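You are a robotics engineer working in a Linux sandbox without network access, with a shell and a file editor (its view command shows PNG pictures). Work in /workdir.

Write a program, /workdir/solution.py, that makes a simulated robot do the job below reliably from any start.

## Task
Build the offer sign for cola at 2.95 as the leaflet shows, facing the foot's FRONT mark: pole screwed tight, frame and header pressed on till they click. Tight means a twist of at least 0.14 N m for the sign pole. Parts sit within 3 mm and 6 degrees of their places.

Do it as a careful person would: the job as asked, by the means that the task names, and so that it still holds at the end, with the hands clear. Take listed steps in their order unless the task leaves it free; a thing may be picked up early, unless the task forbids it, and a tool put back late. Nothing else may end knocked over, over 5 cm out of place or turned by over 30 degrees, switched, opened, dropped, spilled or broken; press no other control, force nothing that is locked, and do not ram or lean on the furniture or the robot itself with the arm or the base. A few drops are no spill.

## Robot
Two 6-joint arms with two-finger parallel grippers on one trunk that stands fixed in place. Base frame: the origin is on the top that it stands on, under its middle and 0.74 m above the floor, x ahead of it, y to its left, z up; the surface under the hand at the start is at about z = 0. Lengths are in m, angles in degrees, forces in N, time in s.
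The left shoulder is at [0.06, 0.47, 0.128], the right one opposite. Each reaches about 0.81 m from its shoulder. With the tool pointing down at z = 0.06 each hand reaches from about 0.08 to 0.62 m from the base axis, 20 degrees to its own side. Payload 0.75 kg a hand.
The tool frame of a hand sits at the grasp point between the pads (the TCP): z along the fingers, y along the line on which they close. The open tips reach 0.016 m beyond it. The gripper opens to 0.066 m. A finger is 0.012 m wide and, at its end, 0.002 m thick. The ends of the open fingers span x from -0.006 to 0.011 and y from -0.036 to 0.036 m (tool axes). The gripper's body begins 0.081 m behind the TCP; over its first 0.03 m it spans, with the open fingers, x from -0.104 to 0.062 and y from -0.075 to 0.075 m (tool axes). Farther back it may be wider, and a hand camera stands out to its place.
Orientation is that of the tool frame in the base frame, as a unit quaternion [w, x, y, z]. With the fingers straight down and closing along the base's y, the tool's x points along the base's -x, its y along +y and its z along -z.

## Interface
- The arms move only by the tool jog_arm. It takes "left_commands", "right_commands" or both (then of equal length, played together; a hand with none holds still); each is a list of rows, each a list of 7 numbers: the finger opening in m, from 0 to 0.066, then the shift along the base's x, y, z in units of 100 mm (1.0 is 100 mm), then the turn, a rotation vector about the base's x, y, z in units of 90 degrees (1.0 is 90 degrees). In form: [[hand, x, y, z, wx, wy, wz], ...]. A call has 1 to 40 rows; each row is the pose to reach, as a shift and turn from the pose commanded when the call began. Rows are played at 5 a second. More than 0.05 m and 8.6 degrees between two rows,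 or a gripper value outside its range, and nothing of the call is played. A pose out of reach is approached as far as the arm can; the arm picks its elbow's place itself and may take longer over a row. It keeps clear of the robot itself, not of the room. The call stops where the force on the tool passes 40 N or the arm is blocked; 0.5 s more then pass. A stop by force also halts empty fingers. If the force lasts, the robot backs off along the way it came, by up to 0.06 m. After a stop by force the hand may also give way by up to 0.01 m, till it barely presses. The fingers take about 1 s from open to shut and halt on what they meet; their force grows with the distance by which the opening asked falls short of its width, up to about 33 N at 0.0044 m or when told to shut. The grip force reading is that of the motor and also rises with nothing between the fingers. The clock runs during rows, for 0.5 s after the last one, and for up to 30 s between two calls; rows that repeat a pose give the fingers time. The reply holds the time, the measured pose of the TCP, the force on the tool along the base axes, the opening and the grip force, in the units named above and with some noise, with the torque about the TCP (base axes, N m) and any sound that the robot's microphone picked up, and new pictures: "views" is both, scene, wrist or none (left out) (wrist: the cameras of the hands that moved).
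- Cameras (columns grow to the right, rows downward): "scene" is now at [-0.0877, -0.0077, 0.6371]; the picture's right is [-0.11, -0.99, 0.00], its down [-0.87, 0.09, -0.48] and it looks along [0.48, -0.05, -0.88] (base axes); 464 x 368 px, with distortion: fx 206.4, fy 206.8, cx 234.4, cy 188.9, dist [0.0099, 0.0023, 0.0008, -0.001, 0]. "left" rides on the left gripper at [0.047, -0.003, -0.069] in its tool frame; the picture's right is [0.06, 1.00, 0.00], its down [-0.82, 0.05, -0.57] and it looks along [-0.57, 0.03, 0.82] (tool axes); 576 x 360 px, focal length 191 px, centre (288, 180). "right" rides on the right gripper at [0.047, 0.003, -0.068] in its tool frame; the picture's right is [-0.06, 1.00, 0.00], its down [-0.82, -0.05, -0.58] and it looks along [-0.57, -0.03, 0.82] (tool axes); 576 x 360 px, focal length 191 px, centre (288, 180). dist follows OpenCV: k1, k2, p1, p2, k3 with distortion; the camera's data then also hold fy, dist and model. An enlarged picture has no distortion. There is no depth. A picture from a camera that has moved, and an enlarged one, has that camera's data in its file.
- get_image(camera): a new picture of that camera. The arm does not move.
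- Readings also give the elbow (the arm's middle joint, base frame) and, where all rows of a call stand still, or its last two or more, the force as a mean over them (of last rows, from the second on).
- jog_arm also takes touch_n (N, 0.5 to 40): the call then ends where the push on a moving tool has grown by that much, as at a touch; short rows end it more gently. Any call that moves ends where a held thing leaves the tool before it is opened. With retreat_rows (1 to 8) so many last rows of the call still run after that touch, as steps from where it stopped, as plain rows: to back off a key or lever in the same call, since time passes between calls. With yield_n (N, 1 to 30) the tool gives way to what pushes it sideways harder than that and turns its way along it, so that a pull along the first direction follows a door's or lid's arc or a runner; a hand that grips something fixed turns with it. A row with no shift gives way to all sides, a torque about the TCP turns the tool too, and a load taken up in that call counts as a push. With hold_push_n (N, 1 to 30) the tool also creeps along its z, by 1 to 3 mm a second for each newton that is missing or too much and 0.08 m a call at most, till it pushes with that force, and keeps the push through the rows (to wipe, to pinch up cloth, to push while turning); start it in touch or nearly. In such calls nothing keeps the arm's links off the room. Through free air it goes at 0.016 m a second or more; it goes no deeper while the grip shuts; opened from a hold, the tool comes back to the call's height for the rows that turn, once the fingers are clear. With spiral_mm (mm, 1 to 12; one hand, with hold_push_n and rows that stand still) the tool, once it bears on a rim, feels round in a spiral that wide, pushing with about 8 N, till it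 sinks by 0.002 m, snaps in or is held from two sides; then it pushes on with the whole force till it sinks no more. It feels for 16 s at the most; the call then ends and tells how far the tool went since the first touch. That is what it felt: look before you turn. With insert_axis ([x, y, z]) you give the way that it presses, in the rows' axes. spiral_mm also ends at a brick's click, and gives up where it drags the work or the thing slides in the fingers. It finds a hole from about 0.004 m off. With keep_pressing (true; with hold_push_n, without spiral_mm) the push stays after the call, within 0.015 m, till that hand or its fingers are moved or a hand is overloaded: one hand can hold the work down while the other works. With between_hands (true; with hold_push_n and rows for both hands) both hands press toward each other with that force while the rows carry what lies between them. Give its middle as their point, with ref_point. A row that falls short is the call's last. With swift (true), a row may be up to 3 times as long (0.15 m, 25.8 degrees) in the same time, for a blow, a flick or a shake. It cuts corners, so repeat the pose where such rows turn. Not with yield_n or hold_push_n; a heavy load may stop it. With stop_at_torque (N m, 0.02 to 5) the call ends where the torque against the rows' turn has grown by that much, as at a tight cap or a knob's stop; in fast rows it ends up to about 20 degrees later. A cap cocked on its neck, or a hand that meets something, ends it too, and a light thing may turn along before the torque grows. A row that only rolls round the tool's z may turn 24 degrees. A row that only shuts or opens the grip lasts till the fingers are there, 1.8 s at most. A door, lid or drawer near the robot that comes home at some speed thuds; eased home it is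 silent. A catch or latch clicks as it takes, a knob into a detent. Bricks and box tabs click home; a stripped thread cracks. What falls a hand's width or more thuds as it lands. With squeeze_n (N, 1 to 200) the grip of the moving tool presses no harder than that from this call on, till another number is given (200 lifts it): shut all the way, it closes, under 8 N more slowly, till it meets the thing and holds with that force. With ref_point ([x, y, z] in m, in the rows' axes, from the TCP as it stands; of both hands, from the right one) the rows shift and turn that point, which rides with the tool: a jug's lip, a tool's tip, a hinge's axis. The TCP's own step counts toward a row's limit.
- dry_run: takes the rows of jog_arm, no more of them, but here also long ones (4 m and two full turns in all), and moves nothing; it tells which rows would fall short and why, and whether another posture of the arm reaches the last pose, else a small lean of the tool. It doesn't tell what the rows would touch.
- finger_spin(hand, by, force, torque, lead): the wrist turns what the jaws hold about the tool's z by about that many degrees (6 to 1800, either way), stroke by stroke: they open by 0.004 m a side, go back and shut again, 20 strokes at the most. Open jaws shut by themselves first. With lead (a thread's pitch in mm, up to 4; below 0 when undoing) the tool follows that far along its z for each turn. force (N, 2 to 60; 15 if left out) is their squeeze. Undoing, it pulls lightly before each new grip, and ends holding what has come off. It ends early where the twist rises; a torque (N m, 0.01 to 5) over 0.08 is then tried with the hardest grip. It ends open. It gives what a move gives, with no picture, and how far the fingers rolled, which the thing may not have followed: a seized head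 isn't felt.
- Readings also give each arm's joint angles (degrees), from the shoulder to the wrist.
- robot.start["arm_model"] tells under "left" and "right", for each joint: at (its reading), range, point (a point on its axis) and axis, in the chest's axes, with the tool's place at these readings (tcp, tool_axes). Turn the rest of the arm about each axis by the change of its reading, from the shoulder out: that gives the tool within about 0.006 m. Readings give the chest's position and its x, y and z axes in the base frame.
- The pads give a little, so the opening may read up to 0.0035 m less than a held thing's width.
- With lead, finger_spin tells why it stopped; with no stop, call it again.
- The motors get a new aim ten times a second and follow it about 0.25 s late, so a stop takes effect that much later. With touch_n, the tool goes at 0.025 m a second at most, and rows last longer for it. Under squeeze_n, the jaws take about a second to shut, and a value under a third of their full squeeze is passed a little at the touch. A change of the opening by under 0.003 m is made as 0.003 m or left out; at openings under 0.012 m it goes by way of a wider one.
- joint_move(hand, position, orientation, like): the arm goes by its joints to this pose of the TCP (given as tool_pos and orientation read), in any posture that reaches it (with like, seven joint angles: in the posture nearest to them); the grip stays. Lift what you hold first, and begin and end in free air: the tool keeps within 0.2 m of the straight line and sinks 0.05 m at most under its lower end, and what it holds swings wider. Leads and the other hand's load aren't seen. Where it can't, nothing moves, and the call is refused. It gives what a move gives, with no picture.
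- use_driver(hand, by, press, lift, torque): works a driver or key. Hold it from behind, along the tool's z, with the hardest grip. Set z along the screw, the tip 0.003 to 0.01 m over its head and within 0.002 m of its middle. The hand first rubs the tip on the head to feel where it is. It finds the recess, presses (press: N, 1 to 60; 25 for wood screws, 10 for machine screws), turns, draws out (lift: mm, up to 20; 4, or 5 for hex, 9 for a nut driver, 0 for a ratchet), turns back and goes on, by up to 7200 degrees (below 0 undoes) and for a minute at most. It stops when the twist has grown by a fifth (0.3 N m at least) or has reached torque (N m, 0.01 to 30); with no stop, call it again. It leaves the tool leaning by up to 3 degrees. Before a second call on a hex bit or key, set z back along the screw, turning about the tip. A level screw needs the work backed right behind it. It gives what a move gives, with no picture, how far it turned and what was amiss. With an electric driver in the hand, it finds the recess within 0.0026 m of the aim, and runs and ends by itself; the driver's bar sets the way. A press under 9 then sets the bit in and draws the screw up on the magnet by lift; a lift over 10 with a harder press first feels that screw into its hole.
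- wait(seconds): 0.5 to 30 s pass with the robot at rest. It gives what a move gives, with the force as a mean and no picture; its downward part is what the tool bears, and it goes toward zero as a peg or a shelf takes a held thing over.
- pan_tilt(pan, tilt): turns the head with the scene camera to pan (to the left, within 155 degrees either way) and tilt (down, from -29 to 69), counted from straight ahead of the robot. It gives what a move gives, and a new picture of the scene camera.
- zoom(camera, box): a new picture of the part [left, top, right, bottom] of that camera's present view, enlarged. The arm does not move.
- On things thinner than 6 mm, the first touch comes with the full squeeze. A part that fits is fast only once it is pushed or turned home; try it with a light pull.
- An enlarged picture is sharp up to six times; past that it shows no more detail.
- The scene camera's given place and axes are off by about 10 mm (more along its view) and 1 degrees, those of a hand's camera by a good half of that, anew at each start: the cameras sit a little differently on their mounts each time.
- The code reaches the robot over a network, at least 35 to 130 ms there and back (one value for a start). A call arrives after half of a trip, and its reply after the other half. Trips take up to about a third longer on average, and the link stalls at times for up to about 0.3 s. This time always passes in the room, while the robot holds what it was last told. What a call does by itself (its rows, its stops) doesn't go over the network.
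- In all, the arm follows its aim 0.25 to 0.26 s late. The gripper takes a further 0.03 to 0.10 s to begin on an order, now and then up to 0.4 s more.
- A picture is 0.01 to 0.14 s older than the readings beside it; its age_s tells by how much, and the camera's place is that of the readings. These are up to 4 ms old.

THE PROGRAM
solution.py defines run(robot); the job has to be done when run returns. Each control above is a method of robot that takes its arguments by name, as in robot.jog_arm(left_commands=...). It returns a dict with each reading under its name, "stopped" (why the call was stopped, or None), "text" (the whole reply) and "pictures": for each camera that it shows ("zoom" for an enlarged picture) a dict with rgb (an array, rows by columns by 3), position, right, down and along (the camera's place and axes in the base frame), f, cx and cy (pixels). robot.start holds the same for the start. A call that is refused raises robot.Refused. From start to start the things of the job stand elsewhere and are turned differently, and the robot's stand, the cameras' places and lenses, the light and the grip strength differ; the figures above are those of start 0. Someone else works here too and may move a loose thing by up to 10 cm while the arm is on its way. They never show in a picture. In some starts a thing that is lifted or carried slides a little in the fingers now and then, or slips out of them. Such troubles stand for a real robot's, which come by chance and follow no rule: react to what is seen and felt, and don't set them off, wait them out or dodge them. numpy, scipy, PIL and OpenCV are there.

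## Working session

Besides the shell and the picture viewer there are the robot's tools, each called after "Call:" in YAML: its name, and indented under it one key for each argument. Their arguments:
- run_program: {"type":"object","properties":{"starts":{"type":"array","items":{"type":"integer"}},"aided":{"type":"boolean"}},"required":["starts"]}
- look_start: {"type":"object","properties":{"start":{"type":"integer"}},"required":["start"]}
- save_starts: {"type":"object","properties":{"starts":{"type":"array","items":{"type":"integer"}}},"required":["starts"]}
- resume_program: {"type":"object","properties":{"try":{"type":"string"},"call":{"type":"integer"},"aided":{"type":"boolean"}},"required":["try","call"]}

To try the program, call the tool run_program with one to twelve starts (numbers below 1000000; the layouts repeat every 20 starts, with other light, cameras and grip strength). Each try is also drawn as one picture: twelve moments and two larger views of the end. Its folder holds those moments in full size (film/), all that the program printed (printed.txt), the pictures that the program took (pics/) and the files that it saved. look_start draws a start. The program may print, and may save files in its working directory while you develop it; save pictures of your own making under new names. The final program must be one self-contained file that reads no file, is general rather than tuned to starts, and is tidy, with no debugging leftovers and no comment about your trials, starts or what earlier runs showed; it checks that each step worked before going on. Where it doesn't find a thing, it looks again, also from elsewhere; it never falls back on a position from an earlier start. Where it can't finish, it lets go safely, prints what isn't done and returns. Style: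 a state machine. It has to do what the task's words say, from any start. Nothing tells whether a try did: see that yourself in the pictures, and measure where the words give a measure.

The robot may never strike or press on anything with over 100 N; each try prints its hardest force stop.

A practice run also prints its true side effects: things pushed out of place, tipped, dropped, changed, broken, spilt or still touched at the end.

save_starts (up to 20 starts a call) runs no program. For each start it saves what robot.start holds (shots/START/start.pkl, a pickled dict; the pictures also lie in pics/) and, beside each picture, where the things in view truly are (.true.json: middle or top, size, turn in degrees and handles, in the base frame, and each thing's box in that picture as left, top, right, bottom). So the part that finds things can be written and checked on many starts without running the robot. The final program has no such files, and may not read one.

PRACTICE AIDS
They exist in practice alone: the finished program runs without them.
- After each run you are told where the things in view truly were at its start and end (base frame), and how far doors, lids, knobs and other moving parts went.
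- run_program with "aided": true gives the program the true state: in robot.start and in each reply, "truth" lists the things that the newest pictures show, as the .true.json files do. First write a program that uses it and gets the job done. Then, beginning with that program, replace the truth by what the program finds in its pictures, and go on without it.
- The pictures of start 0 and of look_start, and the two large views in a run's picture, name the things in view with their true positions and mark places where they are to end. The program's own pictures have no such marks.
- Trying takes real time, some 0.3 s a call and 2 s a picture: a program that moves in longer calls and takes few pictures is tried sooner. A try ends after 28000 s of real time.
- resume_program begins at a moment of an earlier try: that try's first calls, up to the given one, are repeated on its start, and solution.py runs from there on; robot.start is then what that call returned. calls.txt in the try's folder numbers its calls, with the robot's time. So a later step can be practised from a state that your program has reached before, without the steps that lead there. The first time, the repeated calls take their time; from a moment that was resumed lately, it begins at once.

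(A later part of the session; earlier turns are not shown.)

```bash
cd /workdir && cat src/h_survey.py src/i_plan.py
```

```text
# ---------------------------------------------------------------- finding things on the table

AREA = np.array([(x, y, 0) for x in (0.02, 0.55) for y in (-0.5, 0.47)])
WIDE_PLACES = ((-40, 55), (40, 55))
NARROW_PLACES = ((-52, 0), (0, 0), (52, 0), (-30, -55), (30, -55))

# How a thing looks from afar: the ways it can rest, the step of the headings to try, its colour
# (as shares of the table's; None where only its contours show), and its area in m^2.
Looks = namedtuple("Looks", "rests step colour area")
LOOKS = {
    "foot": Looks([np.eye(3)], 180, lambda r, g, b: (r < 0.5) & (b < 0.5) & (r < 1.3 * b), 0.016),
    "holder": Looks([np.eye(3)], 45, lambda r, g, b: (r > 1.45 * b) & (g > 1.1 * b) & (g < 2.2 * b), 0.018),
    "frame": Looks([np.eye(3), rx(98.4), rx(-97.8)], 180, lambda r, g, b: (r > 1.8 * g) & (g < 1.5 * b), 0.012),
    "header": Looks([np.eye(3), rx(90), rx(180)], 180, lambda r, g, b: (g > 2 * b) & (r > 2 * b), 0.006),
    "pole": Looks([np.eye(3), ry(94.6)], 30, None, 0.003),
    **{name: Looks([rx(90), rx(-90)], 30, None, 0.003) for name in TILES},
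}


def resting(shape, R):
    """The pose in which a shape, so turned, rests on the table round the origin."""
    points = shape.ridges(2 * MM)[0] @ R.T
    middle = (points.min(0) + points.max(0)) / 2
    return pose([-middle[0], -middle[1], -min(points[:, 2].min(), 0) if R[2, 2] > 0.99 else -points[:, 2].min()], R)


def patches(view, looks):
    """The patches of a view with about a thing's colour and size: their middles and headings, the likeliest first."""
    if looks.colour:
        found = looks.colour(*np.moveaxis(view.image / np.median(view.image[view.mask > 0], axis=0), 2, 0))
    else:
        grey, known = view.image.mean(2), view.mask.astype(np.float32)
        ground = cv2.GaussianBlur(grey * known, (0, 0), 3) / (cv2.GaussianBlur(known, (0, 0), 3) + 1e-6)
        busy = cv2.GaussianBlur(np.abs(grey - ground) * known, (0, 0), 1.5) > 0.022 * np.median(grey)
        disc = cv2.getStructuringElement(cv2.MORPH_ELLIPSE, (9, 9))
        found = cv2.morphologyEx(cv2.morphologyEx(busy * view.mask, cv2.MORPH_CLOSE, disc[2:-2, 2:-2]), cv2.MORPH_OPEN, disc) > 0
    count, labels = cv2.connectedComponents(cv2.morphologyEx(found * view.mask, cv2.MORPH_CLOSE, np.ones((3, 3))))
    result = []
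    for label_ in range(1, count):
        points = view.ground(np.argwhere(labels == label_)[:, ::-1], 0.015)
        middle, sight = points.mean(0), points.mean(0) - view.T[:3, 3]
        share = len(points) * (sight @ view.T[:3, 2]) ** 3 / (view.f ** 2 * abs(sight[2])) / looks.area
        if 0.2 < share < 3 and min(np.linalg.norm(middle - SHOULDER[hand]) for hand in HANDS) < 0.7 and middle[0] > -0.15:
            along = np.linalg.eigh(np.cov(points[:, :2].T))[1][:, 1]
            result.append((abs(np.log(share)), middle * [1, 1, 0], np.arctan2(along[1], along[0]) / DEG % 180 - 180))
    return [patch[1:] for patch in sorted(result, key=lambda patch: patch[0])]


def wide_tiles(view, holder):
    """How purple (above 0) or green (below) the two wide places of the holder look."""
    faces = [[(x + dx, y - 2, z) for dx in range(-28, 29, 8) for z in (55, 62, 69)] for x, y in WIDE_PLACES]
    uv = view.project(apply(holder, np.array(faces) * MM))[0].astype(np.float32)
    r, g, b = np.moveaxis(cv2.remap(view.image, uv, None, cv2.INTER_LINEAR, borderMode=cv2.BORDER_REPLICATE) + 1, 2, 0)
    return np.median(np.where(g > r, r - g, np.maximum(b - g, 0)) / (r + g + b), axis=1)


def evidence(view, name, fit):
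    """How well a fitted pose explains the picture: by the outline and by the prints that face the camera."""
    total = fit.quality
    for design in SHAPES[name].prints:
        if unit(apply(inv(fit.T), view.T[:3, 3]) - design.points.mean(0)) @ design.normal > 0.25:
            total += 0.3 * (view.likeness(design, [fit.T])[0] - 0.35)
    if name == "holder":
        total += 2 * np.minimum(np.abs(wide_tiles(view, fit.T)), 0.1).sum()
    return total


class Survey:
    """Finds things anew, wherever they lie."""

    def __init__(self, cell):
        self.cell, self.world = cell, cell.world

    def lookouts(self):
        """Takes up one point of view after the other and gives its camera."""
        for hand in HANDS:
            self.cell.park(hand)
        yield "scene"
        for pan in (25, -25, 0):
            self.cell.turn_head(pan)
            yield "scene"
        for hand, side in zip(HANDS, (1, -1)):
            if not self.world.carried(hand):
                self.cell.travel(hand, at(230, side * 200, 240, DOWN))
                yield hand
                self.cell.park(hand)

    def find(self, name):
        search = {"leaflet": self.find_leaflet, "tiles": self.read_tiles}.get(name, lambda camera: self.find_part(camera, name))
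        return any(search(camera) for camera in self.lookouts())

    def find_leaflet(self, camera):
        view = self.cell.view(camera, self.cell.picture(camera, np.vstack([AREA, AREA + [0.2, 0, 0.3]]), 0), "leaflet")
        design = SHAPES["leaflet"].prints[0]
        best = np.array([450, 0, -90])
        for reach, count in (((250, 450, 30), 30000), ((20, 20, 8), 2000), ((6, 6, 3), 2000)):
            tries = best + RANDOM.uniform(-1, 1, (count, 3)) * reach
            scores = np.concatenate([view.likeness(design, [at(x, y, 0, rz(yaw)) for x, y, yaw in part])
                                     for part in np.split(tries, count // 2000)])
            best = tries[scores.argmax()]
        if scores.max() > 0.6:
            self.world.put("leaflet", SHAPES["leaflet"], None, at(*best[:2], 0, rz(best[2])), spread(10, 10, 1, 1, 1, 2))
        return scores.max() > 0.6

    def overview(self, camera, name):
        """A view of the whole work area in which the robot and the other known things are left out."""
        view = self.cell.view(camera, self.cell.picture(camera, AREA, 0), name, alone=True)
        arms = [solid for hand in HANDS if hand != camera for solid in self.cell.arm(hand)]
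        for T, boxes in self.cell.solids(without=[name]) + arms:
            for box in boxes + np.array([-4, 4]) * MM:
                corners = apply(T, list(itertools.product(*box)))
                if view.project(corners)[1].min() > 0.05:
                    view.cover(corners)
        return view

    def find_part(self, camera, name):
        return self.examine(camera, name, patches(self.overview(camera, name), LOOKS[name])[:4])

    def confirm(self, camera, name):
        """Takes a closer look at a thing on the table, with an open mind as to which way round it is."""
        T = max((self.world.place(name) @ inv(resting(SHAPES[name], R)) for R in LOOKS[name].rests), key=lambda T: T[2, 2])
        return self.examine(camera, name, [(T[:3, 3] * [1, 1, 0], yaw_of(T))])

    def examine(self, camera, name, places):
        """Tries each way that a thing can rest at each place (middle, heading), and keeps the one that fits.

        The way round in which it was last seen counts for a little more.
        """
        cell, world, shape, looks = self.cell, self.world, SHAPES[name], LOOKS[name]
        size, former = np.ptp(shape.corners, axis=0).max(), world.things.get(name)
        sigma, best = spread(0.1 * size / MM, 0.1 * size / MM, 0.3, 0.3, 0.3, min(0.4 * looks.step, 12)), (0,)
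        for middle, heading in places:
            picture = cell.picture(camera, middle[None] + [0, 0, 0.02], size / 2 + 0.035)
            if picture is None or best[0] > 0.8:
                continue
            view = cell.view(camera, picture, name, alone=True)
            for R in looks.rests:
                for yaw in [0] if name in ("pole", "header") and abs(R[2, 2]) > 0.99 else range(0, 360, looks.step):
                    world.put(name, shape, None, pose(middle, rz(heading + yaw)) @ resting(shape, R), sigma)
                    fit = locate([view], shape, world.place(name), world.expect(name, camera, cell.nominal[camera])[1])
                    as_before = former is not None and np.linalg.norm(offset(fit.T, former.reference)[3:]) < 30 * DEG
                    best = max(best, (evidence(view, name, fit) + 0.08 * as_before, fit.T, R, view), key=lambda option: option[0])
        if best[0] < LEAST_QUALITY.get(name, 0.5) + 0.05:
            world.things.pop(name, None)
            world.things.update({name: former} if former else {})
            return False
        _, T, R, view = best
        T = T @ inv(resting(shape, R))
        world.put(name, shape, None, pose([*T[:2, 3], 0], rz(yaw_of(T))) @ resting(shape, R), sigma)
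        cell.absorb(camera, name, [view], 0)
        return True

    def read_tiles(self, camera):
        """Tells which tile stands in which place of the holder."""
        cell, world = self.cell, self.world
        holder = world.place("holder")
        picture = cell.picture(camera, apply(holder, SHAPES["holder"].corners * [1, 1, 3.5]), 0.01)
        if picture is None:
            return False
        view = cell.view(camera, picture, "holder")
        shifts = list(itertools.product(range(-4, 5), range(-8, 9)))
        scores = np.array([[view.likeness(SHAPES[name].prints[0], [holder @ at(x + dx, y, 10 + dz) for dx, dz in shifts]).max()
                            for x, y in NARROW_PLACES] for name in NUMBERS])
        order = max(itertools.permutations(range(5)), key=lambda order: scores[range(5), order].sum())
        purple = wide_tiles(view, holder)
        if scores[range(5), order].min() < 0.6 or np.ptp(purple) < 0.05:
            return False
        places = [WIDE_PLACES[purple.argmax()], WIDE_PLACES[purple.argmin()], *(NARROW_PLACES[i] for i in order)]
        for name, (x, y) in zip(TILES, places):
            world.put(name, SHAPES[name], "holder", at(x, y, 10), spread(0.5, 0.3, 0.3, 1, 0.5, 0.5))
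        return True


# ---------------------------------------------------------------- grasps and plans

# In the leaflet's order: where each part goes on its parent, how far above that (mm) it begins to
# enter, how far to each side the fit reaches, and whether it has to be pressed till it clicks.
Seat = namedtuple("Seat", "parent T entry reach clicks")
SEATS = {
    "pole": Seat("foot", at(z=22), 9, 18, False),
    "frame": Seat("foot", at(z=80), 12, 30, True),
    "cola": Seat("frame", at(-60.3, 0, 18), 44, 42, False),
    "two": Seat("frame", at(-5.1, 0, 18), 44, 26, False),
    "nine": Seat("frame", at(39.1, 0, 18), 44, 26, False),
    "five": Seat("frame", at(77.3, 0, 18), 44, 26, False),
    "header": Seat("frame", at(z=77), 8, 106, True),
}
TILTS = (0, -15, 15, -30, 30, -45, 45)

# The tool's pose in the part's frame, the part's width there, the opening with which
# the fingers come round it, and whether it can be mounted so.
Grasp = namedtuple("Grasp", "T width opening cost mounts")
Step = namedtuple("Step", "state hand grasp T")


def pinches(points, closing, pointing, tilts, width, cost=0.0, mounts=False, spare=20):
    """Grasps with the pads' middle at these points (mm), each way round and tilted about the closing line."""
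    return [Grasp(at(*point, np.c_[np.cross(side * closing, pointing), side * closing, pointing] @ ry(tilt)) @ at(-2, 0, -8),
                  width * MM, (width + spare) * MM, cost + (tilt / 50) ** 2, mounts)
            for point in points for side in (1, -1) for tilt in tilts]


def tile_grasps(half):
    edge = half - 7
    return (pinches([(0, 0, 60)], Y, -Z, TILTS, 4, mounts=True)
            + pinches([(-edge, 0, 59), (edge, 0, 59)], Y, -Z, TILTS, 4, edge / 10, mounts=True)
            + pinches([(edge, 0, 14)], Y, -X, (0, -30, 30), 4, 0.5) + pinches([(-edge, 0, 14)], Y, X, (0, -30, 30), 4, 0.5)
            + [grasp for side in (1, -1) if half < 25
               for grasp in pinches([(0, side * 7, 20)], X, -side * Y, TILTS[:3], 2 * half, 1.0)])


def pole_grasps():
    tilts = (0, -30, 30, -45, 45, -60, 60, -75, 75, -90, 90)
    grasps = [grasp for roll in range(30, 180, 30) for grasp in pinches([(0, 0, 44)], rz(roll) @ Y, -Z, tilts, 22, mounts=True)]
    for spare, cost in ((20, 0), (4, 2)):
        grasps += pinches([(0, 0, 44)], Y, -Z, tilts, 22, cost, True, spare)
        grasps += pinches([(0, 0, 9)], Y, X, TILTS[:3], 29, cost, False, spare) + pinches([(0, 0, 9)], Y, -X, TILTS[:3], 29, cost, False, spare)
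    return grasps


GRASPS = {
    "pole": pole_grasps(),
    "frame": (pinches([(0, 0, 14)], Y, -Z, (0, -10, 10), 24, mounts=True)
              + pinches([(-80, 0, 14), (80, 0, 14)], Y, -Z, TILTS, 24, 0.5)
              + pinches([(58.2, 0.2, 52)], Y, -Z, TILTS, 11.6)
              + pinches([(x, 14.2, 9) for x in (-65, -40, 40, 65)], Z, -Y, TILTS[:3], 18, 1.0)
              + pinches([(x, -7, 9) for x in (-60, 39)], Z, Y, TILTS[:3], 18, 1.0)),
    "header": (pinches([(0, 0, 27)], Y, -Z, TILTS, 16, mounts=True)
               + pinches([(-60, 0, 27), (60, 0, 27)], Y, -Z, TILTS, 16)
               + pinches([(-60, 0, 11), (60, 0, 11)], Y, Z, TILTS, 16)
               + [grasp for side in (1, -1)
                  for grasp in pinches([(x, side * 3.5, 19) for x in (-65, -45, 45, 65)], Z, -side * Y, TILTS[:5], 38, 0.5)]),
    "cola": tile_grasps(33),
    **{name: tile_grasps(16) for name in ("two", "nine", "five")},
}


def rate(cell, hand, poses, opening, solids):
    """The cost of standing at these poses, which grows as the joints' range or the room runs out."""
    q = joints_for(hand, np.array(poses))
    easy = ease(q - cell.world.x[cell.world.zero[hand]]).min()
    if easy < 3:
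        return np.inf
    fingertips = Space(hand, finger_points(opening), solids).clearance(q, -MM).min()
    palm = Space(hand, PALM_SKIN, solids).clearance(q).min()
    if fingertips < -4 * MM or palm < 4 * MM:
        return np.inf
    room = np.array([easy / 14, q[:, 2].min() / (90 * DEG), fingertips / 0.01, palm / 0.03])
    return 3 * (np.maximum(1 - room, 0) ** 2).sum() + 10 * (fingertips < 1.5 * MM)


class Planner:
    """Chooses the hands and grasps by which one part gets to its seat, handing it over where needed."""

    def __init__(self, cell, name):
        self.cell, self.world, self.name = cell, cell.world, name
        self.solids, self.hull = cell.solids(without=[name]), [(np.eye(4), SHAPES[name].hull)]
        self.grasps = [grasp for grasp in GRASPS[name] if gap(apply(grasp.T, PALM_SKIN), self.hull) > 0.003]
        self.rates, self.meetings = {}, {}

    def rate(self, hand, poses, opening):
        key = (hand, opening, (np.round(poses, 4) + 0.0).tobytes())
        if key not in self.rates:
            self.rates[key] = rate(self.cell, hand, poses, opening, self.solids)
        return self.rates[key]

    def pick_cost(self, hand, grasp):
        T = self.world.place(self.name) @ grasp.T
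        return self.rate(hand, [T, T @ at(z=-45), T @ at(z=-90), at(z=50) @ T], grasp.opening)

    def mounting(self, hand, grasp):
        """The cost of mounting with this grasp, and the best way round for the part on its parent."""
        seat, options = SEATS[self.name], [(np.inf, None)]
        for yaw in range(0, 360, 30) if self.name == "pole" else [0]:
            S = seat.T @ at(R=rz(yaw))
            T = self.world.place(seat.parent) @ S @ grasp.T
            options.append((self.rate(hand, [T, T @ at(z=-45), at(z=seat.entry + 40) @ T], grasp.opening), S))
        return min(options, key=lambda option: option[0])

    def meeting(self, giver, first, second):
        """The part's pose at which it can pass from the first grasp to the other hand's second, or None."""
        taker = OTHER[giver]
        tools = {giver: np.array([first.T @ at(z=-back) for back in (0, 25, 50)]),
                 taker: np.array([second.T @ at(z=-back) for back in (0, 45, 90)])}
        for (a, b), (grasp, other) in zip(((giver, taker), (taker, giver)), ((first, second), (second, first))):
            if gap(apply(tools[a], hand_points(grasp.opening)), [(other.T, hand_boxes(other.opening))]).min() < 0.012:
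                return None
        wrists = {hand: apply(tools[hand][0], -HAND_LENGTH * Z) for hand in HANDS}
        middle, across = (first.T[:3, 3] + second.T[:3, 3]) / 2, unit(wrists["left"] - wrists["right"])
        ahead = unit(np.cross(across, wrists["left"] - middle + 1e-4))
        R = rot(RANDOM.uniform(-1, 1, (1500, 3)) * [0.5, 1.2, 0.6]) @ np.array([ahead, across, np.cross(ahead, across)])
        T = np.tile(np.eye(4), (len(R), 1, 1))
        T[:, :3, :3], T[:, :3, 3] = R, RANDOM.uniform((0.2, -0.12, 0.2), (0.42, 0.12, 0.34), (len(R), 3)) - R @ middle
        q = {hand: joints_for(hand, T[:, None] @ tools[hand]) for hand in HANDS}
        easy = np.minimum(*(ease(q[hand]).min(1) for hand in HANDS))
        for i in np.argsort(-easy)[:60]:
            load = apply(T[i], skin(SHAPES[self.name].hull, 0.02))
            if easy[i] > 10 and gap(load, self.solids) > 0.04 and all(
                    Space(hand, hand_points(0.04), self.solids).clearance(q[hand][i]).min() > 0.035 and
                    Space(hand, PALM_SKIN, arm_boxes(OTHER[hand], q[OTHER[hand]][i, 0], 0.04)[1:]).clearance(q[hand][i]).min() > 0.035
                    for hand in HANDS):
                return T[i]
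        return None

    def can_meet(self, giver, i, j):
        if (giver, i, j) not in self.meetings:
            self.meetings[giver, i, j] = self.meeting(giver, self.grasps[i], self.grasps[j])
        return self.meetings[giver, i, j] is not None

    def next_step(self):
        """The first step of the cheapest plan."""
        holder, grasps = self.world.things[self.name].parent, self.grasps
        indices = range(len(grasps))
        if holder in HANDS:
            grasps.append(self.cell.grasp[holder]._replace(T=inv(self.world.relative(self.name))))
            firsts = [(holder, len(grasps) - 1, 0)]
        else:
            firsts = [(hand, i, self.pick_cost(hand, grasps[i])) for hand in HANDS for i in indices]
        lasts = {(hand, i): self.mounting(hand, grasp) for hand in HANDS for i, grasp in enumerate(grasps) if grasp.mounts}
        plans = []
        for hand, i, pick in (first for first in firsts if first[2] < np.inf):
            for (last, k), (mount, _) in lasts.items():
                if hand == last and i == k:
                    chains = [(i,)]
                elif hand != last:
                    chains = [(i, k)] if k in indices else []
                else:
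                    chains = [(i, j, k) for j in indices] if k in indices and self.name != "pole" else []
                plans += [(pick + mount + sum(5 + grasps[j].cost for j in chain), hand, chain) for chain in chains if mount < np.inf]
        for _, hand, chain in sorted(plans):
            if all(self.can_meet(*edge) for edge in zip((hand, OTHER[hand]), chain, chain[1:])):
                if holder not in HANDS:
                    return Step("pick", hand, grasps[chain[0]], None)
                if len(chain) == 1:
                    return Step("mount", hand, grasps[chain[0]], lasts[hand, chain[0]][1])
                return Step("hand_over", OTHER[hand], grasps[chain[1]], self.meetings[hand, chain[0], chain[1]])
        raise Trouble(f"there is no way to bring the {self.name} to its place")


def lookout(cell, hand, target, across):
    """A pose from which a hand looks at a point as nearly as it can along a line, or None."""
    space = cell.space(hand)
    T = np.array([pose(target, rz(heading) @ ry(90 + dip) @ rz(roll)) @ at(z=-back)
                  for heading in range(0, 360, 10) for dip in (20, 35, 50) for roll in (0, 180) for back in (130, 180)])
    q, sights = joints_for(hand, T), apply(T, [[0.047, 0, -0.069]]) - target
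    order = np.argsort(np.maximum(30 - ease(q), 0) / 100 - np.abs(unit(sights[:, 0]) @ across))
    clear = (i for i in order if ease(q[i]) > 12 and space.clearance(q[i])[0] > 0.045
             and gap(target + np.linspace(0.45, 1, 10)[:, None] * sights[i], space.solids) > 0.02)
    return next((T[i] for i in itertools.islice(clear, 0, 30, 5) if space.path(cell.posture(hand), q[i]) is not None), None)


def round_collar(hand, foot, roll):
    """The upright tool pose with the pads round the pole's collar, at this angle of the last joint."""
    q = joints_for(hand, pose(apply(foot, 40 * MM * Z), DOWN))
    return tool_at(hand, np.r_[q[:5], roll * DEG]) @ at(x=-1)


def screwing(cell):
    """The hand that screws the pole best, and the angles of its last joint between which it turns freely."""
    solids, rolls, options = cell.solids(without=["pole"]), range(-150, 151, 30), []
    for hand in HANDS:
        poses = [round_collar(hand, cell.world.place("foot"), roll) for roll in rolls]
        costs = [rate(cell, hand, [T, T @ at(z=-90)], 0.056, solids) for T in poses]
        options += [(max(costs[i:j + 1]) - (j - i), hand, rolls[i], rolls[j]) for i in range(len(rolls)) for j in range(i + 2, len(rolls))]
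    if min(options)[0] == np.inf:
        raise Trouble("no hand can turn the pole")
    return min(options)[1:]


def free_place(cell, hand):
    """A tool pose, leaning as now, at which the hand's load is down on a clear part of the table."""
    space, R = cell.space(hand), cell.world.place(hand)[:3, :3]
    height = 2 * MM - (space.points @ R.T)[:, 2].min()
    for x, y, yaw in RANDOM.uniform((0.1, -0.45, -180), (0.5, 0.45, 180), (300, 3)):
        T = pose((x, y, height), rz(yaw) @ R)
        q = joints_for(hand, np.array([T, at(z=60) @ T]))
        if ease(q).min() > 10 and space.clearance(q, -1).min() > 0.03:
            return T
    raise Trouble("there is no room to set the part down")
```

```bash
cd /workdir && cat src/j_job.py; cat dev/dbg.py dev/mk.py dev/sum.py
```

```text
# ---------------------------------------------------------------- the job

SETBACKS = 8
SEARCH = ((0, 0), (0, 0), (0, 1), (0, -1), (1, 0), (-1, 0))
GRIP_SLACK = spread(2.5, 0.3, 3, 0.6, 3, 0.6)
SLIDE = spread(1, 0.05, 1, 0.15, 2, 0.15)
NUDGE = spread(1, 1, 0, 0, 0, 0.7)
ALIGNED = spread(0.6, 0.5, 3, 0.7, 0.7, 0.5)
TIGHT = 0.24


class Missing(Trouble):
    def __init__(self, name):
        super().__init__(f"the {name} is not where it was")
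        self.name = name


class Job:
    """The state machine: each state is a method that gives the name of the next one."""

    def __init__(self, robot):
        self.cell = Cell(robot)
        self.world, self.finder = self.cell.world, Survey(self.cell)
        self.todo, self.unknown = list(SEATS), ["leaflet", "foot", "holder", "frame", "header", "tiles", "pole"]
        self.step, self.watcher, self.setbacks, self.amiss = None, "scene", [], False

    def run(self, state="calibrate"):
        while state != "done":
            try:
                state = getattr(self, state)()
            except (Trouble, self.cell.robot.Refused) as trouble:
                print(f"Setback in {state}: {trouble}.")
                self.setbacks.append(trouble)
                if state in ("give_up", "finish"):
                    state = {"give_up": "finish", "finish": "done"}[state]
                else:
                    state = "recover" if len(self.setbacks) < SETBACKS else "give_up"
        print("Not done: " + ", ".join(self.todo) + "." if self.todo else "The sign is built.")

    @property
    def part(self):
        return self.todo[0]

    @property
    def seat(self):
        return SEATS[self.part]

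    # States

    def calibrate(self):
        for hand in HANDS:
            self.cell.find_fingers(hand)
        return "survey"

    def survey(self):
        while self.unknown:
            if not self.finder.find(self.unknown[0]) and self.unknown[0] not in self.world.things:
                raise Trouble(f"no camera shows the {self.unknown[0]}")
            self.unknown.pop(0)
        return "choose"

    def choose(self):
        if not self.todo:
            return "finish"
        if self.is_on() and self.part == "pole":
            return "screw"
        if self.is_on() and not self.amiss:
            return "check"
        self.step = Planner(self.cell, self.part).next_step()
        if self.step.state != "hand_over":
            self.cell.park(OTHER[self.step.hand])
        return self.step.state

    def pick(self):
        cell, world, name = self.cell, self.world, self.part
        _, hand, grasp, _ = self.step
        planned = world.place(name)
        cell.grip(hand, grasp.opening)
        cell.travel(hand, planned @ grasp.T @ at(z=-90))
        root, stuck = world.lineage(name)[-1], self.is_on() and self.seat.clicks
        if root != name:
            world.doubt(root, 5 * NUDGE)
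            self.see(hand, root, name)
        elif not self.finder.confirm(hand, name):
            raise Missing(name)
        if (np.abs(offset(world.place(name), planned)) > spread(30, 30, 30, 15, 15, 15)).any():
            return "choose"
        self.take_hold(hand, grasp)
        if stuck:
            self.step, cell.clicked = self.step._replace(T=self.seat.T), True
            return "press"
        cell.line(hand, at(z=55) @ world.place(hand))
        self.in_hand(hand)
        return "choose"

    def hand_over(self):
        cell, world = self.cell, self.world
        _, taker, grasp, T = self.step
        giver = OTHER[taker]
        cell.park(taker)
        cell.travel(giver, T @ inv(world.relative(self.part)))
        self.in_hand(giver)
        if self.part in TILES:
            tile = world.place(self.part)
            self.see(self.look_out(taker, apply(tile, 33 * MM * Z), tile[:3, 1]), self.part)
        cell.grip(taker, grasp.opening)
        cell.travel(taker, world.place(self.part) @ grasp.T @ at(z=-90))
        self.see(taker, self.part)
        self.take_hold(taker, grasp)
        self.let_go(giver)
        self.in_hand(taker)
        return "choose"

    def mount(self):
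        cell, world, name, seat, hand = self.cell, self.world, self.part, self.seat, self.step.hand
        cell.travel(hand, self.over_seat(seat.entry + 40))
        self.post_watcher()
        world.doubt("foot", 5 * NUDGE)
        self.watch()
        self.come_over_seat(seat.entry + 20)
        for aside in SEARCH:
            self.line_up(aside)
            T, cell.clicked = self.over_seat(0, aside), False
            cell.push(hand, at(z=max(seat.entry - 11, 0)) @ T, -6 * seat.clicks * Z)
            self.touched()
            if cell.clicked or self.has_entered():
                return "press"
            cell.line(hand, at(z=seat.entry + 15) @ T)
        raise Trouble(f"the {name} does not enter its place")

    def press(self):
        """Takes the part to the bottom of its seat, presses it home, squares it and lets go."""
        cell, world, name, seat, hand = self.cell, self.world, self.part, self.seat, self.step.hand
        T, square = self.over_seat(0), self.home() @ inv(world.relative(name))
        if not cell.clicked:
            cell.line(hand, T, 0.005)
        for force in range(12, 48, 5) if seat.clicks else [3]:
            if not cell.clicked and cell.readings[hand + "_force"][2] < 35:
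                cell.push(hand, T, -force * Z)
        if seat.clicks and not cell.clicked:
            raise Trouble(f"the {name} does not click")
        world.put(name, SHAPES[name], seat.parent, self.step.T, spread(0.5, 0.5, 2, 0.5, 0.5, 1))
        self.touched(3 if self.amiss else 1)
        self.amiss = False
        cell.line(hand, square, 0.005)
        self.let_go(hand)
        return "choose"

    def screw(self):
        cell, world = self.cell, self.world
        hand, first, last = screwing(cell)
        self.step, self.watcher = self.step._replace(hand=hand, T=at(z=18)), "scene"
        cell.park(OTHER[hand])
        cell.grip(hand, 0.056)
        cell.travel(hand, round_collar(hand, world.place("foot"), first) @ at(z=-90))
        self.see(hand, "foot")
        cell.line(hand, round_collar(hand, world.place("foot"), first) @ at(z=-20))
        turned, snug = 0, False
        while turned < 6 * 360:
            self.see(hand, "foot")
            T = round_collar(hand, world.place("foot"), first)
            cell.arrive(hand, T, T @ at(z=-20), spread(1, 1, 2, 1, 1, 10))
            if cell.grip(hand, 0, squeeze_n=200 if snug else 20) < 0.024:
                raise Missing("pole")
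            stopped = cell.roll(hand, 45, 1.5, stop_at_torque=TIGHT) if snug else cell.roll(hand, last - first, 12, stop_at_torque=0.14)
            angle = cell.posture(hand)[5] / DEG - first
            cell.grip(hand, 0.056, squeeze_n=200)
            world.doubt("foot", 2 * NUDGE)
            if snug and stopped:
                world.put("pole", SHAPES["pole"], "foot", self.step.T, spread(0.1, 0.1, 2, 0.2, 0.2, 1))
                cell.line(hand, T @ at(z=-75))
                return "check"
            cell.roll(hand, -angle, 22)
            turned, snug = turned + max(angle, 45), stopped
        raise Trouble("the pole does not come tight")

    def check(self):
        self.post_watcher()
        self.watch()
        self.amiss = (np.abs(self.misplacement(self.home())) > spread(2.5, 2.5, 2, 4, 4, 4)).any()
        if self.amiss:
            raise Trouble(f"the {self.part} does not sit in its place")
        self.todo.pop(0)
        self.watcher, self.setbacks = "scene", []
        return "choose"

    def recover(self):
        """Backs off, and notes what has to be looked for again."""
        cell, world, trouble = self.cell, self.world, self.setbacks[-1]
        self.watcher = "scene"
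        for hand in sorted(HANDS, key=lambda hand: len(world.carried(hand))):
            for name in world.carried(hand):
                if not cell.holds(hand):
                    del world.things[name]
                    self.unknown.append(name)
            if not world.carried(hand) and cell.opening[hand] == 0:
                cell.grip(hand, min(cell.width(hand) + 0.02, 0.066), squeeze_n=200)
            cell.withdraw(hand)
        if isinstance(trouble, Missing) and trouble.name in world.things:
            root = world.lineage(trouble.name)[-1]
            again = len(self.setbacks) > 1 and str(self.setbacks[-2]) == str(trouble)
            if root == "foot":
                self.touched(10)
            if root in HANDS:
                world.doubt(trouble.name, SLIP)
            else:
                self.unknown.append(trouble.name if again and trouble.name == self.part else root)
        return "survey"

    def give_up(self):
        """Sets down on the table what a hand still holds."""
        cell, world = self.cell, self.world
        for hand in HANDS:
            cell.withdraw(hand)
            for name in world.carried(hand):
                T = free_place(cell, hand)
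                cell.travel(hand, at(z=60) @ T)
                cell.line(hand, T, 0.005)
                world.hand_to(name, None, GRIP_SLACK)
                self.let_go(hand)
        return "finish"

    def finish(self):
        for hand in HANDS:
            self.cell.park(hand)
        return "done"

    # Taking and letting go

    def see(self, camera, *names):
        found = self.cell.sight(camera, names)
        for name in names:
            if name not in found:
                raise Missing(name)

    def feel(self, hand):
        """Checks that the part is still held; it may have slid in the fingers."""
        if not self.cell.holds(hand):
            raise Trouble(f"the {self.part} has left the hand")
        self.world.doubt(self.part, SLIDE)

    def in_hand(self, hand):
        self.feel(hand)
        self.cell.sight(hand, [self.part])

    def take_hold(self, hand, grasp):
        """Brings the fingers round the part, looking at it on the way, and shuts them."""
        cell, world, name = self.cell, self.world, self.part
        tolerance = spread(1.5, 1, 2, 1, 1.5, 1.5)
        cell.line(hand, world.place(name) @ grasp.T @ at(z=-45))
        for _ in range(4):
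            self.see(hand, name)
            T = world.place(name) @ grasp.T
            if cell.is_at(hand, T @ at(z=-16), 1.3 * tolerance):
                break
            cell.arrive(hand, T @ at(z=-16), T @ at(z=-45), tolerance)
        cell.line(hand, T, 0.005)
        cell.grasp[hand] = grasp
        aside = offset(inv(world.place(hand)) @ T, np.eye(4)) * [1, 0, 1, 0, 1, 0]
        cell.grip(hand, 0)
        if not cell.holds(hand):
            raise Missing(name)
        world.put(name, SHAPES[name], hand, moved(np.eye(4), aside) @ inv(grasp.T), GRIP_SLACK)

    def let_go(self, hand):
        """Opens the fingers and draws them back till they are clear."""
        cell = self.cell
        cell.grip(hand, cell.grasp[hand].width + 0.02)
        near, far = (self.world.place(hand) @ at(z=-back) for back in (45, 72))
        tight = cell.space(hand).clearance(joints_for(hand, near))[0] < 0.01
        cell.line(hand, far if tight and ease(joints_for(hand, far)) > 0 else near)

    # Bringing a part to its seat

    def look_out(self, hand, target, across):
        """Sets a hand where it sees a point along a line, and gives its camera; else the scene camera stands in."""
        self.cell.grip(hand, 0.066)
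        T = lookout(self.cell, hand, target, across)
        if T is None:
            return "scene"
        self.cell.travel(hand, T)
        return hand

    def post_watcher(self):
        """Has the other hand look at the seat from the side."""
        if self.watcher == "scene":
            T, hand = self.world.place(self.seat.parent) @ self.step.T, self.step.hand
            across = self.world.place(hand)[:3, 1] if self.part == "pole" else T[:3, 1]
            self.watcher = self.look_out(OTHER[hand], apply(T, self.seat.entry * MM * Z), across)

    def watch(self):
        """Looks at the part and at what it goes on, from the working hand and from the side."""
        world, seat, hand = self.world, self.seat, self.step.hand
        if world.carried(hand):
            self.feel(hand)
        names = [*reversed(world.lineage(seat.parent)), self.part]
        zone = np.array(list(itertools.product((-seat.reach, seat.reach), (-10, 10), (seat.entry - 10, seat.entry + 20)))) * MM
        missing = [seat.parent, self.part]
        for camera in dict.fromkeys((hand, self.watcher, "scene")):
            if missing or camera == self.watcher:
                found = self.cell.sight(camera, names, apply(world.place(seat.parent) @ self.step.T, zone))
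                missing = [name for name in missing if name not in found or (name in TILES and camera == hand)]
        if missing:
            raise Missing(missing[0])

    def touched(self, hardness=1):
        """The foot may have shifted, and the frame turned on the pole."""
        self.world.doubt("foot", NUDGE)
        if "frame" in self.world.riders("foot"):
            self.world.doubt("frame", hardness * spread(0, 0, 0, 0, 0, 0.7))

    def is_on(self):
        return self.world.things[self.part].parent == self.seat.parent

    def home(self):
        """Where the part belongs. The header goes by the foot, so that it brings the frame square."""
        parent = self.world.place("foot") @ SEATS["frame"].T if self.part == "header" else self.world.place(self.seat.parent)
        return parent @ self.step.T

    def misplacement(self, T):
        """How far the part is from a pose, in the axes of that pose."""
        return offset(inv(T) @ self.world.place(self.part), np.eye(4))

    def has_entered(self):
        self.watch()
        error = self.misplacement(self.world.place(self.seat.parent) @ self.step.T)
        return error[2] < (self.seat.entry - 5) * MM and np.abs(error[:2]).max() < 3 * MM

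    def over_seat(self, height, aside=(0, 0)):
        """The tool's pose at which the held part is so many millimetres over its place and aside."""
        return self.world.place(self.seat.parent) @ at(*aside, height) @ self.step.T @ inv(self.world.relative(self.part))

    def come_over_seat(self, height, aside=(0, 0)):
        cell, hand = self.cell, self.step.hand
        if rate(cell, hand, [self.over_seat(0)], cell.width(hand), cell.solids()) == np.inf:
            raise Trouble(f"the {self.part} cannot be put in as it is held")
        cell.arrive(hand, self.over_seat(height, aside), self.over_seat(height + 18, aside), ALIGNED, self.world.relative(self.part))

    def line_up(self, aside):
        """Brings the part just over its place, till the cameras agree that it is there."""
        height = self.seat.entry + 7
        self.come_over_seat(height, aside)
        for _ in range(4):
            self.watch()
            near = self.cell.is_at(self.step.hand, self.over_seat(height, aside), 3 * ALIGNED, self.world.relative(self.part))
            self.come_over_seat(height, aside)
            if near:
                break


def run(robot):
    Job(robot).run()


# ---- development harness
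import pickle, time, base64, zlib, io
from PIL import Image
np.set_printoptions(precision=1, suppress=True, linewidth=200)
SHOW = np.array([1e3] * 3 + [1 / DEG] * 3)
LOG = []; TRUTH = {}; OFFSET = [0]; CELL = []
def N(): return len(LOG) + OFFSET[0]
def draw(view, shape, T):
    im = (255 * (view.rgb / 255.) ** 0.7).astype(np.uint8).copy()
    im[view.mask == 0] = im[view.mask == 0] * 0.7
    pts, uv, depth, n, l, kind = view.outline(shape, T, 1.5 * MM)
    for (u, v), k in zip(uv, kind):
        cv2.circle(im, (int(u * 16), int(v * 16)), 10, [(0, 255, 255), (0, 0, 255), (0, 255, 0), (255, 0, 255)][k], -1, cv2.LINE_AA, 4)
    return im
_locate = locate; LAST = []
def locate(views, shape, E, cov):
    fit = _locate(views, shape, E, cov); LAST.append([views, shape, E, cov, fit]); del LAST[:-2]; return fit
_absorb = Cell.absorb
def absorb(self, camera, name, views, least):
    LAST.clear(); r = _absorb(self, camera, name, views, least); slid = len(LAST) > 1 and LAST[1][4].quality > max(LAST[0][4].quality + .1, least)
    views, shape, E, cov, fit = LAST[int(slid)]; e = offset(fit.T, E); n = N()
    print(f'    #{n} {camera} sees {name}: q {fit.quality:.2f} off', e * SHOW, 'chi %.0f' % (e @ np.linalg.solve(cov, e)), ('SLID from q %.2f' % LAST[0][4].quality if slid else '') if r else 'REJECTED')
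    Image.fromarray(np.hstack([draw(v, shape, fit.T) for v in views])).save(f'fit_{n:03d}_{camera}_{name.replace(" ", "_")}.jpg', quality=85)
    key = {id(s): k for k, s in SHAPES.items()}
    pickle.dump((camera, name, [(v.rgb, v.f, v.centre, v.T, v.mask) for v in views], [(key.get(id(s)), U) for s, U in views[0].blockers], E, cov, fit.T), open(f'fit_{n:03d}_{name}.pkl', 'wb'))
    return r
Cell.absorb = absorb
_evidence = evidence; EV = []
def evidence(view, name, fit):
    EV.append((_evidence(view, name, fit), fit.T)); return EV[-1][0]
_examine = Survey.examine
def examine(self, camera, name, places):
    EV.clear(); r = _examine(self, camera, name, places)
    if EV:
        b, T = max(EV, key=lambda e: e[0])
        o = [e for e, U in EV if np.linalg.norm(U[:3, 3] - T[:3, 3]) > .015 or (U[:3, 2] @ T[:3, 2] < .9 if name == 'pole' else np.abs(offset(U, T)[3:]).max() > .35)]
        print(f'    examined {name} by {camera}: best {b:.2f} next {max(o, default=0):.2f} at', T[:3, 3] * 1e3, 'z', T[:3, 2])
    return r
Survey.examine = examine
_call = Cell.call
def _logged(self, control, **k):
    r = _call(self, control, **k); LOG.append(control)
    for t in r.get('truth', []): TRUTH[t['name']] = t
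    extra = [l for l in r['text'].split('\n') if not l.startswith(('t:', 'left_', 'right_', 'chest', 'head', 'left joints', 'right joints')) and 'times; it has' not in l]
    extra = [l for l in extra if l != 'taken' and l != r['stopped'] and not l.startswith('stops so far')]
    if extra or r['stopped']: print(f'    #{N()} {control} t={r.get("t")} stopped={r["stopped"]} | ' + ' | '.join(extra)[:300])
    return r
Cell.call = _logged
_arrive = Cell.arrive
def arrive(self, hand, T, way, tol, point=np.eye(4)):
    errs = []; go = self.go
    def g(*a):
        go(*a); errs.append(offset(inv(T @ point) @ self.world.place(hand) @ point, np.eye(4)) * SHOW)
    self.go = g
    try: _arrive(self, hand, T, way, tol, point)
    finally: del self.go
    print(f'    #{N()} arrive {hand}:', *[e[:3] for e in errs[:-1]], errs[-1])
Cell.arrive = arrive
_push = Cell.push
def push(self, hand, T, force):
    r = _push(self, hand, T, force)
    print(f'    #{N()} push {force[2]:.0f}: off', offset(self.world.place(hand), T) * SHOW, 'F', self.readings[hand + '_force']); return r
Cell.push = push
_grip = Cell.grip
def grip(self, hand, opening, **k):
    r = _grip(self, hand, opening, **k)
    if opening == 0: print(f'    #{N()} {hand} shut on {r * 1e3:.1f} force', self.readings[hand + '_finger_force'])
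    return r
Cell.grip = grip
_roll = Cell.roll
def roll(self, hand, angle, step, **k):
    q = self.world.joints[hand][5]; r = _roll(self, hand, angle, step, **k)
    if k: print(f'    #{N()} rolled {(self.world.joints[hand][5] - q) / DEG:.0f} torque', self.readings[hand + '_torque'], 'width', self.width(hand))
    return r
Cell.roll = roll
_is_at = Cell.is_at
def is_at(self, hand, T, tol, point=np.eye(4)):
    import sys
    r = _is_at(self, hand, T, tol, point)
    if sys._getframe(1).f_code.co_name in ('line_up', 'take_hold'): print('      there?', r, offset(inv(T @ point) @ self.world.place(hand) @ point, np.eye(4)) * SHOW)
    return r
Cell.is_at = is_at
_watch = Job.watch
def watch(self):
    _watch(self); w = self.world
    if self.part == 'header' or self.part == 'cola': print('      frame on foot', offset(w.relative('frame'), SEATS['frame'].T) * SHOW)
    print(f'    #{N()} MISPLACED', self.misplacement(w.place(self.seat.parent) @ self.step.T) * SHOW, 'in hand' if w.carried(self.step.hand) else '', offset(w.relative(self.part), w.things[self.part].reference) * SHOW)
Job.watch = watch
def freeze(job):
    c, w = job.cell, job.world
    d = {k: v for k, v in c.__dict__.items() if k not in ('robot', 'world', 'grasp', 'lens', 'readings')}
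    d['readings'] = {k: v for k, v in c.readings.items() if k.startswith(('left', 'right', 't')) and k != 'truth'}
    step = job.step and (job.step.state, job.step.hand, tuple(job.step.grasp), job.step.T)
    return dict(cell=d, lens={k: v | {'rgb': v['rgb'].shape} for k, v in c.lens.items()}, grasp={k: tuple(g) for k, g in c.grasp.items()},
                world={k: v for k, v in w.__dict__.items() if k != 'things'}, things={n: (t.parent, t.reference, t.index) for n, t in w.things.items() if n in SHAPES},
                job={k: v for k, v in job.__dict__.items() if k not in ('cell', 'world', 'finder', 'step', 'setbacks')}, step=step, calls=N())
def thaw(robot, st):
    job = Job.__new__(Job); c = job.cell = Cell.__new__(Cell); w = job.world = c.world = World(); c.robot = robot
    c.__dict__.update(st['cell']); w.__dict__.update(st['world']); job.__dict__.update(st['job']); job.setbacks = []; job.__dict__.setdefault('amiss', False); c.__dict__.setdefault('drag', {h: np.zeros(6) for h in HANDS}); job.finder = Survey(c)
    c.lens = {k: v | {'rgb': np.zeros(v['rgb'])} for k, v in st['lens'].items()}; c.grasp = {k: Grasp(*g) for k, g in st['grasp'].items()}
    w.things = {n: Thing(SHAPES[n], *t) for n, t in st['things'].items()}
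    s = st['step']; job.step = s and Step(s[0], s[1], Grasp(*s[2]), s[3]); OFFSET[0] = st['calls']
    return job
def _wrap(name):
    f = getattr(Job, name)
    def g(self):
        tag = self.todo[0] if self.todo else ''
        if name != 'choose':
            s = self.step; more = ''
            if name in ('pick', 'hand_over', 'mount'): more = f'{s.hand} pad {apply(s.grasp.T, [.002, 0, .008]) * 1e3} z {s.grasp.T[:3, 2]} x {s.grasp.T[:3, 0]} open {s.grasp.opening * 1e3:.0f}'
            print(f'== {name} {tag} #{N()} t={self.cell.readings["t"]} cpu={time.process_time():.0f}', more)
        pickle.dump(freeze(self) | dict(state=name), open(f'state_{N():03d}_{name}_{tag}.pkl', 'wb'))
        if (name, tag) == STOP: return 'done'
        return f(self)
    setattr(Job, name, g)
for _n in ('survey', 'choose', 'pick', 'hand_over', 'mount', 'press', 'screw', 'check', 'recover', 'give_up', 'finish'): _wrap(_n)
STOP = None; BLOB = None
def run(robot):
    if BLOB:
        st = pickle.loads(zlib.decompress(base64.b64decode(BLOB))); thaw(robot, st).run(st['state'])
    else: Job(robot).run()
"""mk.py [state.pkl] [extra.py] [state:part to stop at]: builds solution.py from src with the harness"""
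import sys,glob,pickle,base64,zlib
s=''.join(open(f).read() for f in sorted(glob.glob('/workdir/src/[a-y]_*.py')))
if 'final' not in sys.argv:
    s+=open('/workdir/dev/dbg.py').read()
    for a in sys.argv[1:]:
        if a.endswith('.pkl'):
            raw=open(a,'rb').read(); s+='BLOB=%r\n'%base64.b64encode(zlib.compress(raw)).decode(); print('resume at call',pickle.loads(raw)['calls'])
        elif a.endswith('.py'): s+=open(a).read()
        else: s+='STOP=%r\n'%(tuple(a.split(':')),)
open('/workdir/solution.py','w').write(s); compile(s,'solution.py','exec')
"""sum.py RUNPATTERN...: the notable events of runs"""
import re,sys,glob
for pat in sys.argv[1:]:
  for f in sorted(glob.glob(f'/workdir/runs/{pat}*/printed.txt')):
    out=[];arr=[];L=open(f).read().split('\n')
    for l in L:
        l=re.sub(r'\s+',' ',l).replace('. ',' ').replace('.]',']').replace('[ ','[').replace('-0 ','0 ').strip()
        m=re.match(r'== (\w+) (\w*) ?#(\d+) t=(\S+) cpu=\d+ ?(\w*)',l)
        if m:
            if m[1]=='pick' : out.append(f'\n {m[2]}#{m[3]}{m[5][0]}')
            elif m[1]=='hand_over': out.append('HO')
            elif m[1] in('recover','give_up'): out.append(m[1].upper()+'#'+m[3])
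            elif m[1]=='finish': out.append('t='+m[4])
            continue
        m=re.match(r'#(\d+) (\w+) sees (\w+): q (\S+) off (\[.*?\]) chi (\d+) ?(.*)',l)
        if m and ('SLID' in m[7] or (int(m[6])>20 and 'REJ' not in m[7])): out.append(f'<#{m[1]} {m[2][0]}:{m[3]} q{m[4]} {m[5]} {m[7]}>')
        m=re.match(r'#(\d+) push (-?\d+): off \[(\S+) (\S+) (\S+) .*F \[(.*)\]',l)
        if m: out.append(f'p{m[2]}:z{m[5]}/{float(m[6].split(",")[2]):.0f}N')
        m=re.match(r'#(\d+) arrive',l)
        if m: arr.append(l.count('['))
        if 'Setback' in l or 'Not done' in l or 'built' in l or 'Error' in l: out.append('{'+l+'}')
        if 'heard' in l: out.append(l.split('heard: ')[1])
        if 'stopped=stopped' in l and 'torque' not in l: out.append('{'+l[:110]+'}')
    print('=====',f.split('/')[-2],'arrivals',len(arr),'tries',sum(arr),'of 7:',arr.count(7),' '.join(out))
```

```bash
cd /workdir && export OMP_NUM_THREADS=1 OPENBLAS_NUM_THREADS=1 && cat dev/log.sh dev/mont.py dev/lib.py dev/off.py; ls runs | tail -12; bash dev/log.sh 028_start36 640 720 170
```

```text
#!/bin/bash
# log.sh RUN [from] [to]
cat /workdir/runs/$1*/printed.txt | sed 's/  */ /g; s/\. / /g; s/\.\]/]/g; s/-0 /0 /g; s/\[ /[/g' | cut -c1-${4:-190} | sed -n "${2:-1},${3:-100000}p"
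import sys,glob
from PIL import Image, ImageDraw
def mont(files,out,cols=3,scale=1.0,gamma=1.0):
    ims=[Image.open(f).convert('RGB') for f in files]
    w=int(max(i.width for i in ims)*scale);h=int(max(i.height for i in ims)*scale)
    W=Image.new('RGB',(w*cols,h*((len(ims)+cols-1)//cols)))
    for k,(i,f) in enumerate(zip(ims,files)):
        i=i.resize((int(i.width*scale),int(i.height*scale)),Image.LANCZOS)
        if gamma!=1: i=i.point(lambda v:255*(v/255)**gamma)
        ImageDraw.Draw(i).text((3,3),f.split('/')[-1],fill=(0,255,0))
        W.paste(i,((k%cols)*w,(k//cols)*h))
    W.save(out)
if __name__=='__main__':
    a=sys.argv
    mont(a[4:],'/workdir/pics/m.png',int(a[1]),float(a[2]),float(a[3]))
import glob,pickle,sys,time
for f in sorted(glob.glob('/workdir/src/[a-y]_*.py')): exec(compile(open(f).read(),f,'exec'))
from PIL import Image
np.set_printoptions(precision=3,suppress=True,linewidth=200)
def q2R(q): return Rotation.from_quat([*q[1:],q[0]]).as_matrix()
def sheet(ims,cols=3,out='/workdir/pics/m.png'):
    h=max(i.shape[0] for i in ims);w=max(i.shape[1] for i in ims)
    W=np.zeros((h*((len(ims)+cols-1)//cols),w*cols,3),np.uint8)
    for k,i in enumerate(ims): W[k//cols*h:k//cols*h+i.shape[0],k%cols*w:k%cols*w+i.shape[1]]=i
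    Image.fromarray(W).save(out)
def gam(im,g=0.6): return (255*(im/255.)**g).astype(np.uint8)
SHOW = np.array([1e3] * 3 + [1 / DEG] * 3)
SH=SHAPES
def loadfit(run,n,name=''):
    cam,name,vs,bl,E,cov,T=pickle.load(open(glob.glob(f'/workdir/runs/{run}*/fit_{n:03d}*{name}.pkl')[0],'rb'))
    V=[]
    for rgb,f,c,Tc,mask in vs:
        v=View(dict(rgb=rgb,f=f,cx=c[0]+.5,cy=c[1]+.5),Tc,[(SH[k],U) for k,U in bl if k in SH]);v.mask=mask;V.append(v)
    return V,bl,E,cov,T
def draw(view,items,scale=1,box=None,g=.7):
    im=cv2.resize(gam(view.rgb,g),None,fx=scale,fy=scale,interpolation=cv2.INTER_CUBIC)
    for shape,T in items:
        pts,uv,depth,n,l,kind=view.outline(shape,T,MM)
        for (u,v),k in zip((uv+.5)*scale-.5,kind): cv2.circle(im,(int(u*16),int(v*16)),14,[(0,255,255),(0,0,255),(0,255,0),(255,0,255)][k],-1,cv2.LINE_AA,4)
    return im if box is None else im[box[1]*scale:box[3]*scale,box[0]*scale:box[2]*scale]
"""offline access to saved states"""
exec(open('/workdir/dev/lib.py').read())
_d=open('/workdir/dev/dbg.py').read(); OFFSET=[0]
exec(_d[_d.index('def thaw'):_d.index('def _wrap')])
def load(run,n,what=''):
    return thaw(None,pickle.load(open(sorted(glob.glob(f'/workdir/runs/{run}*/state_{n:03d}_{what}*.pkl'))[0],'rb')))
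024_start26
024_start29
024_start30
024_start35
024_start36
025_start22
026_start22
027_start22
028_start21
028_start29
028_start30
028_start36
```

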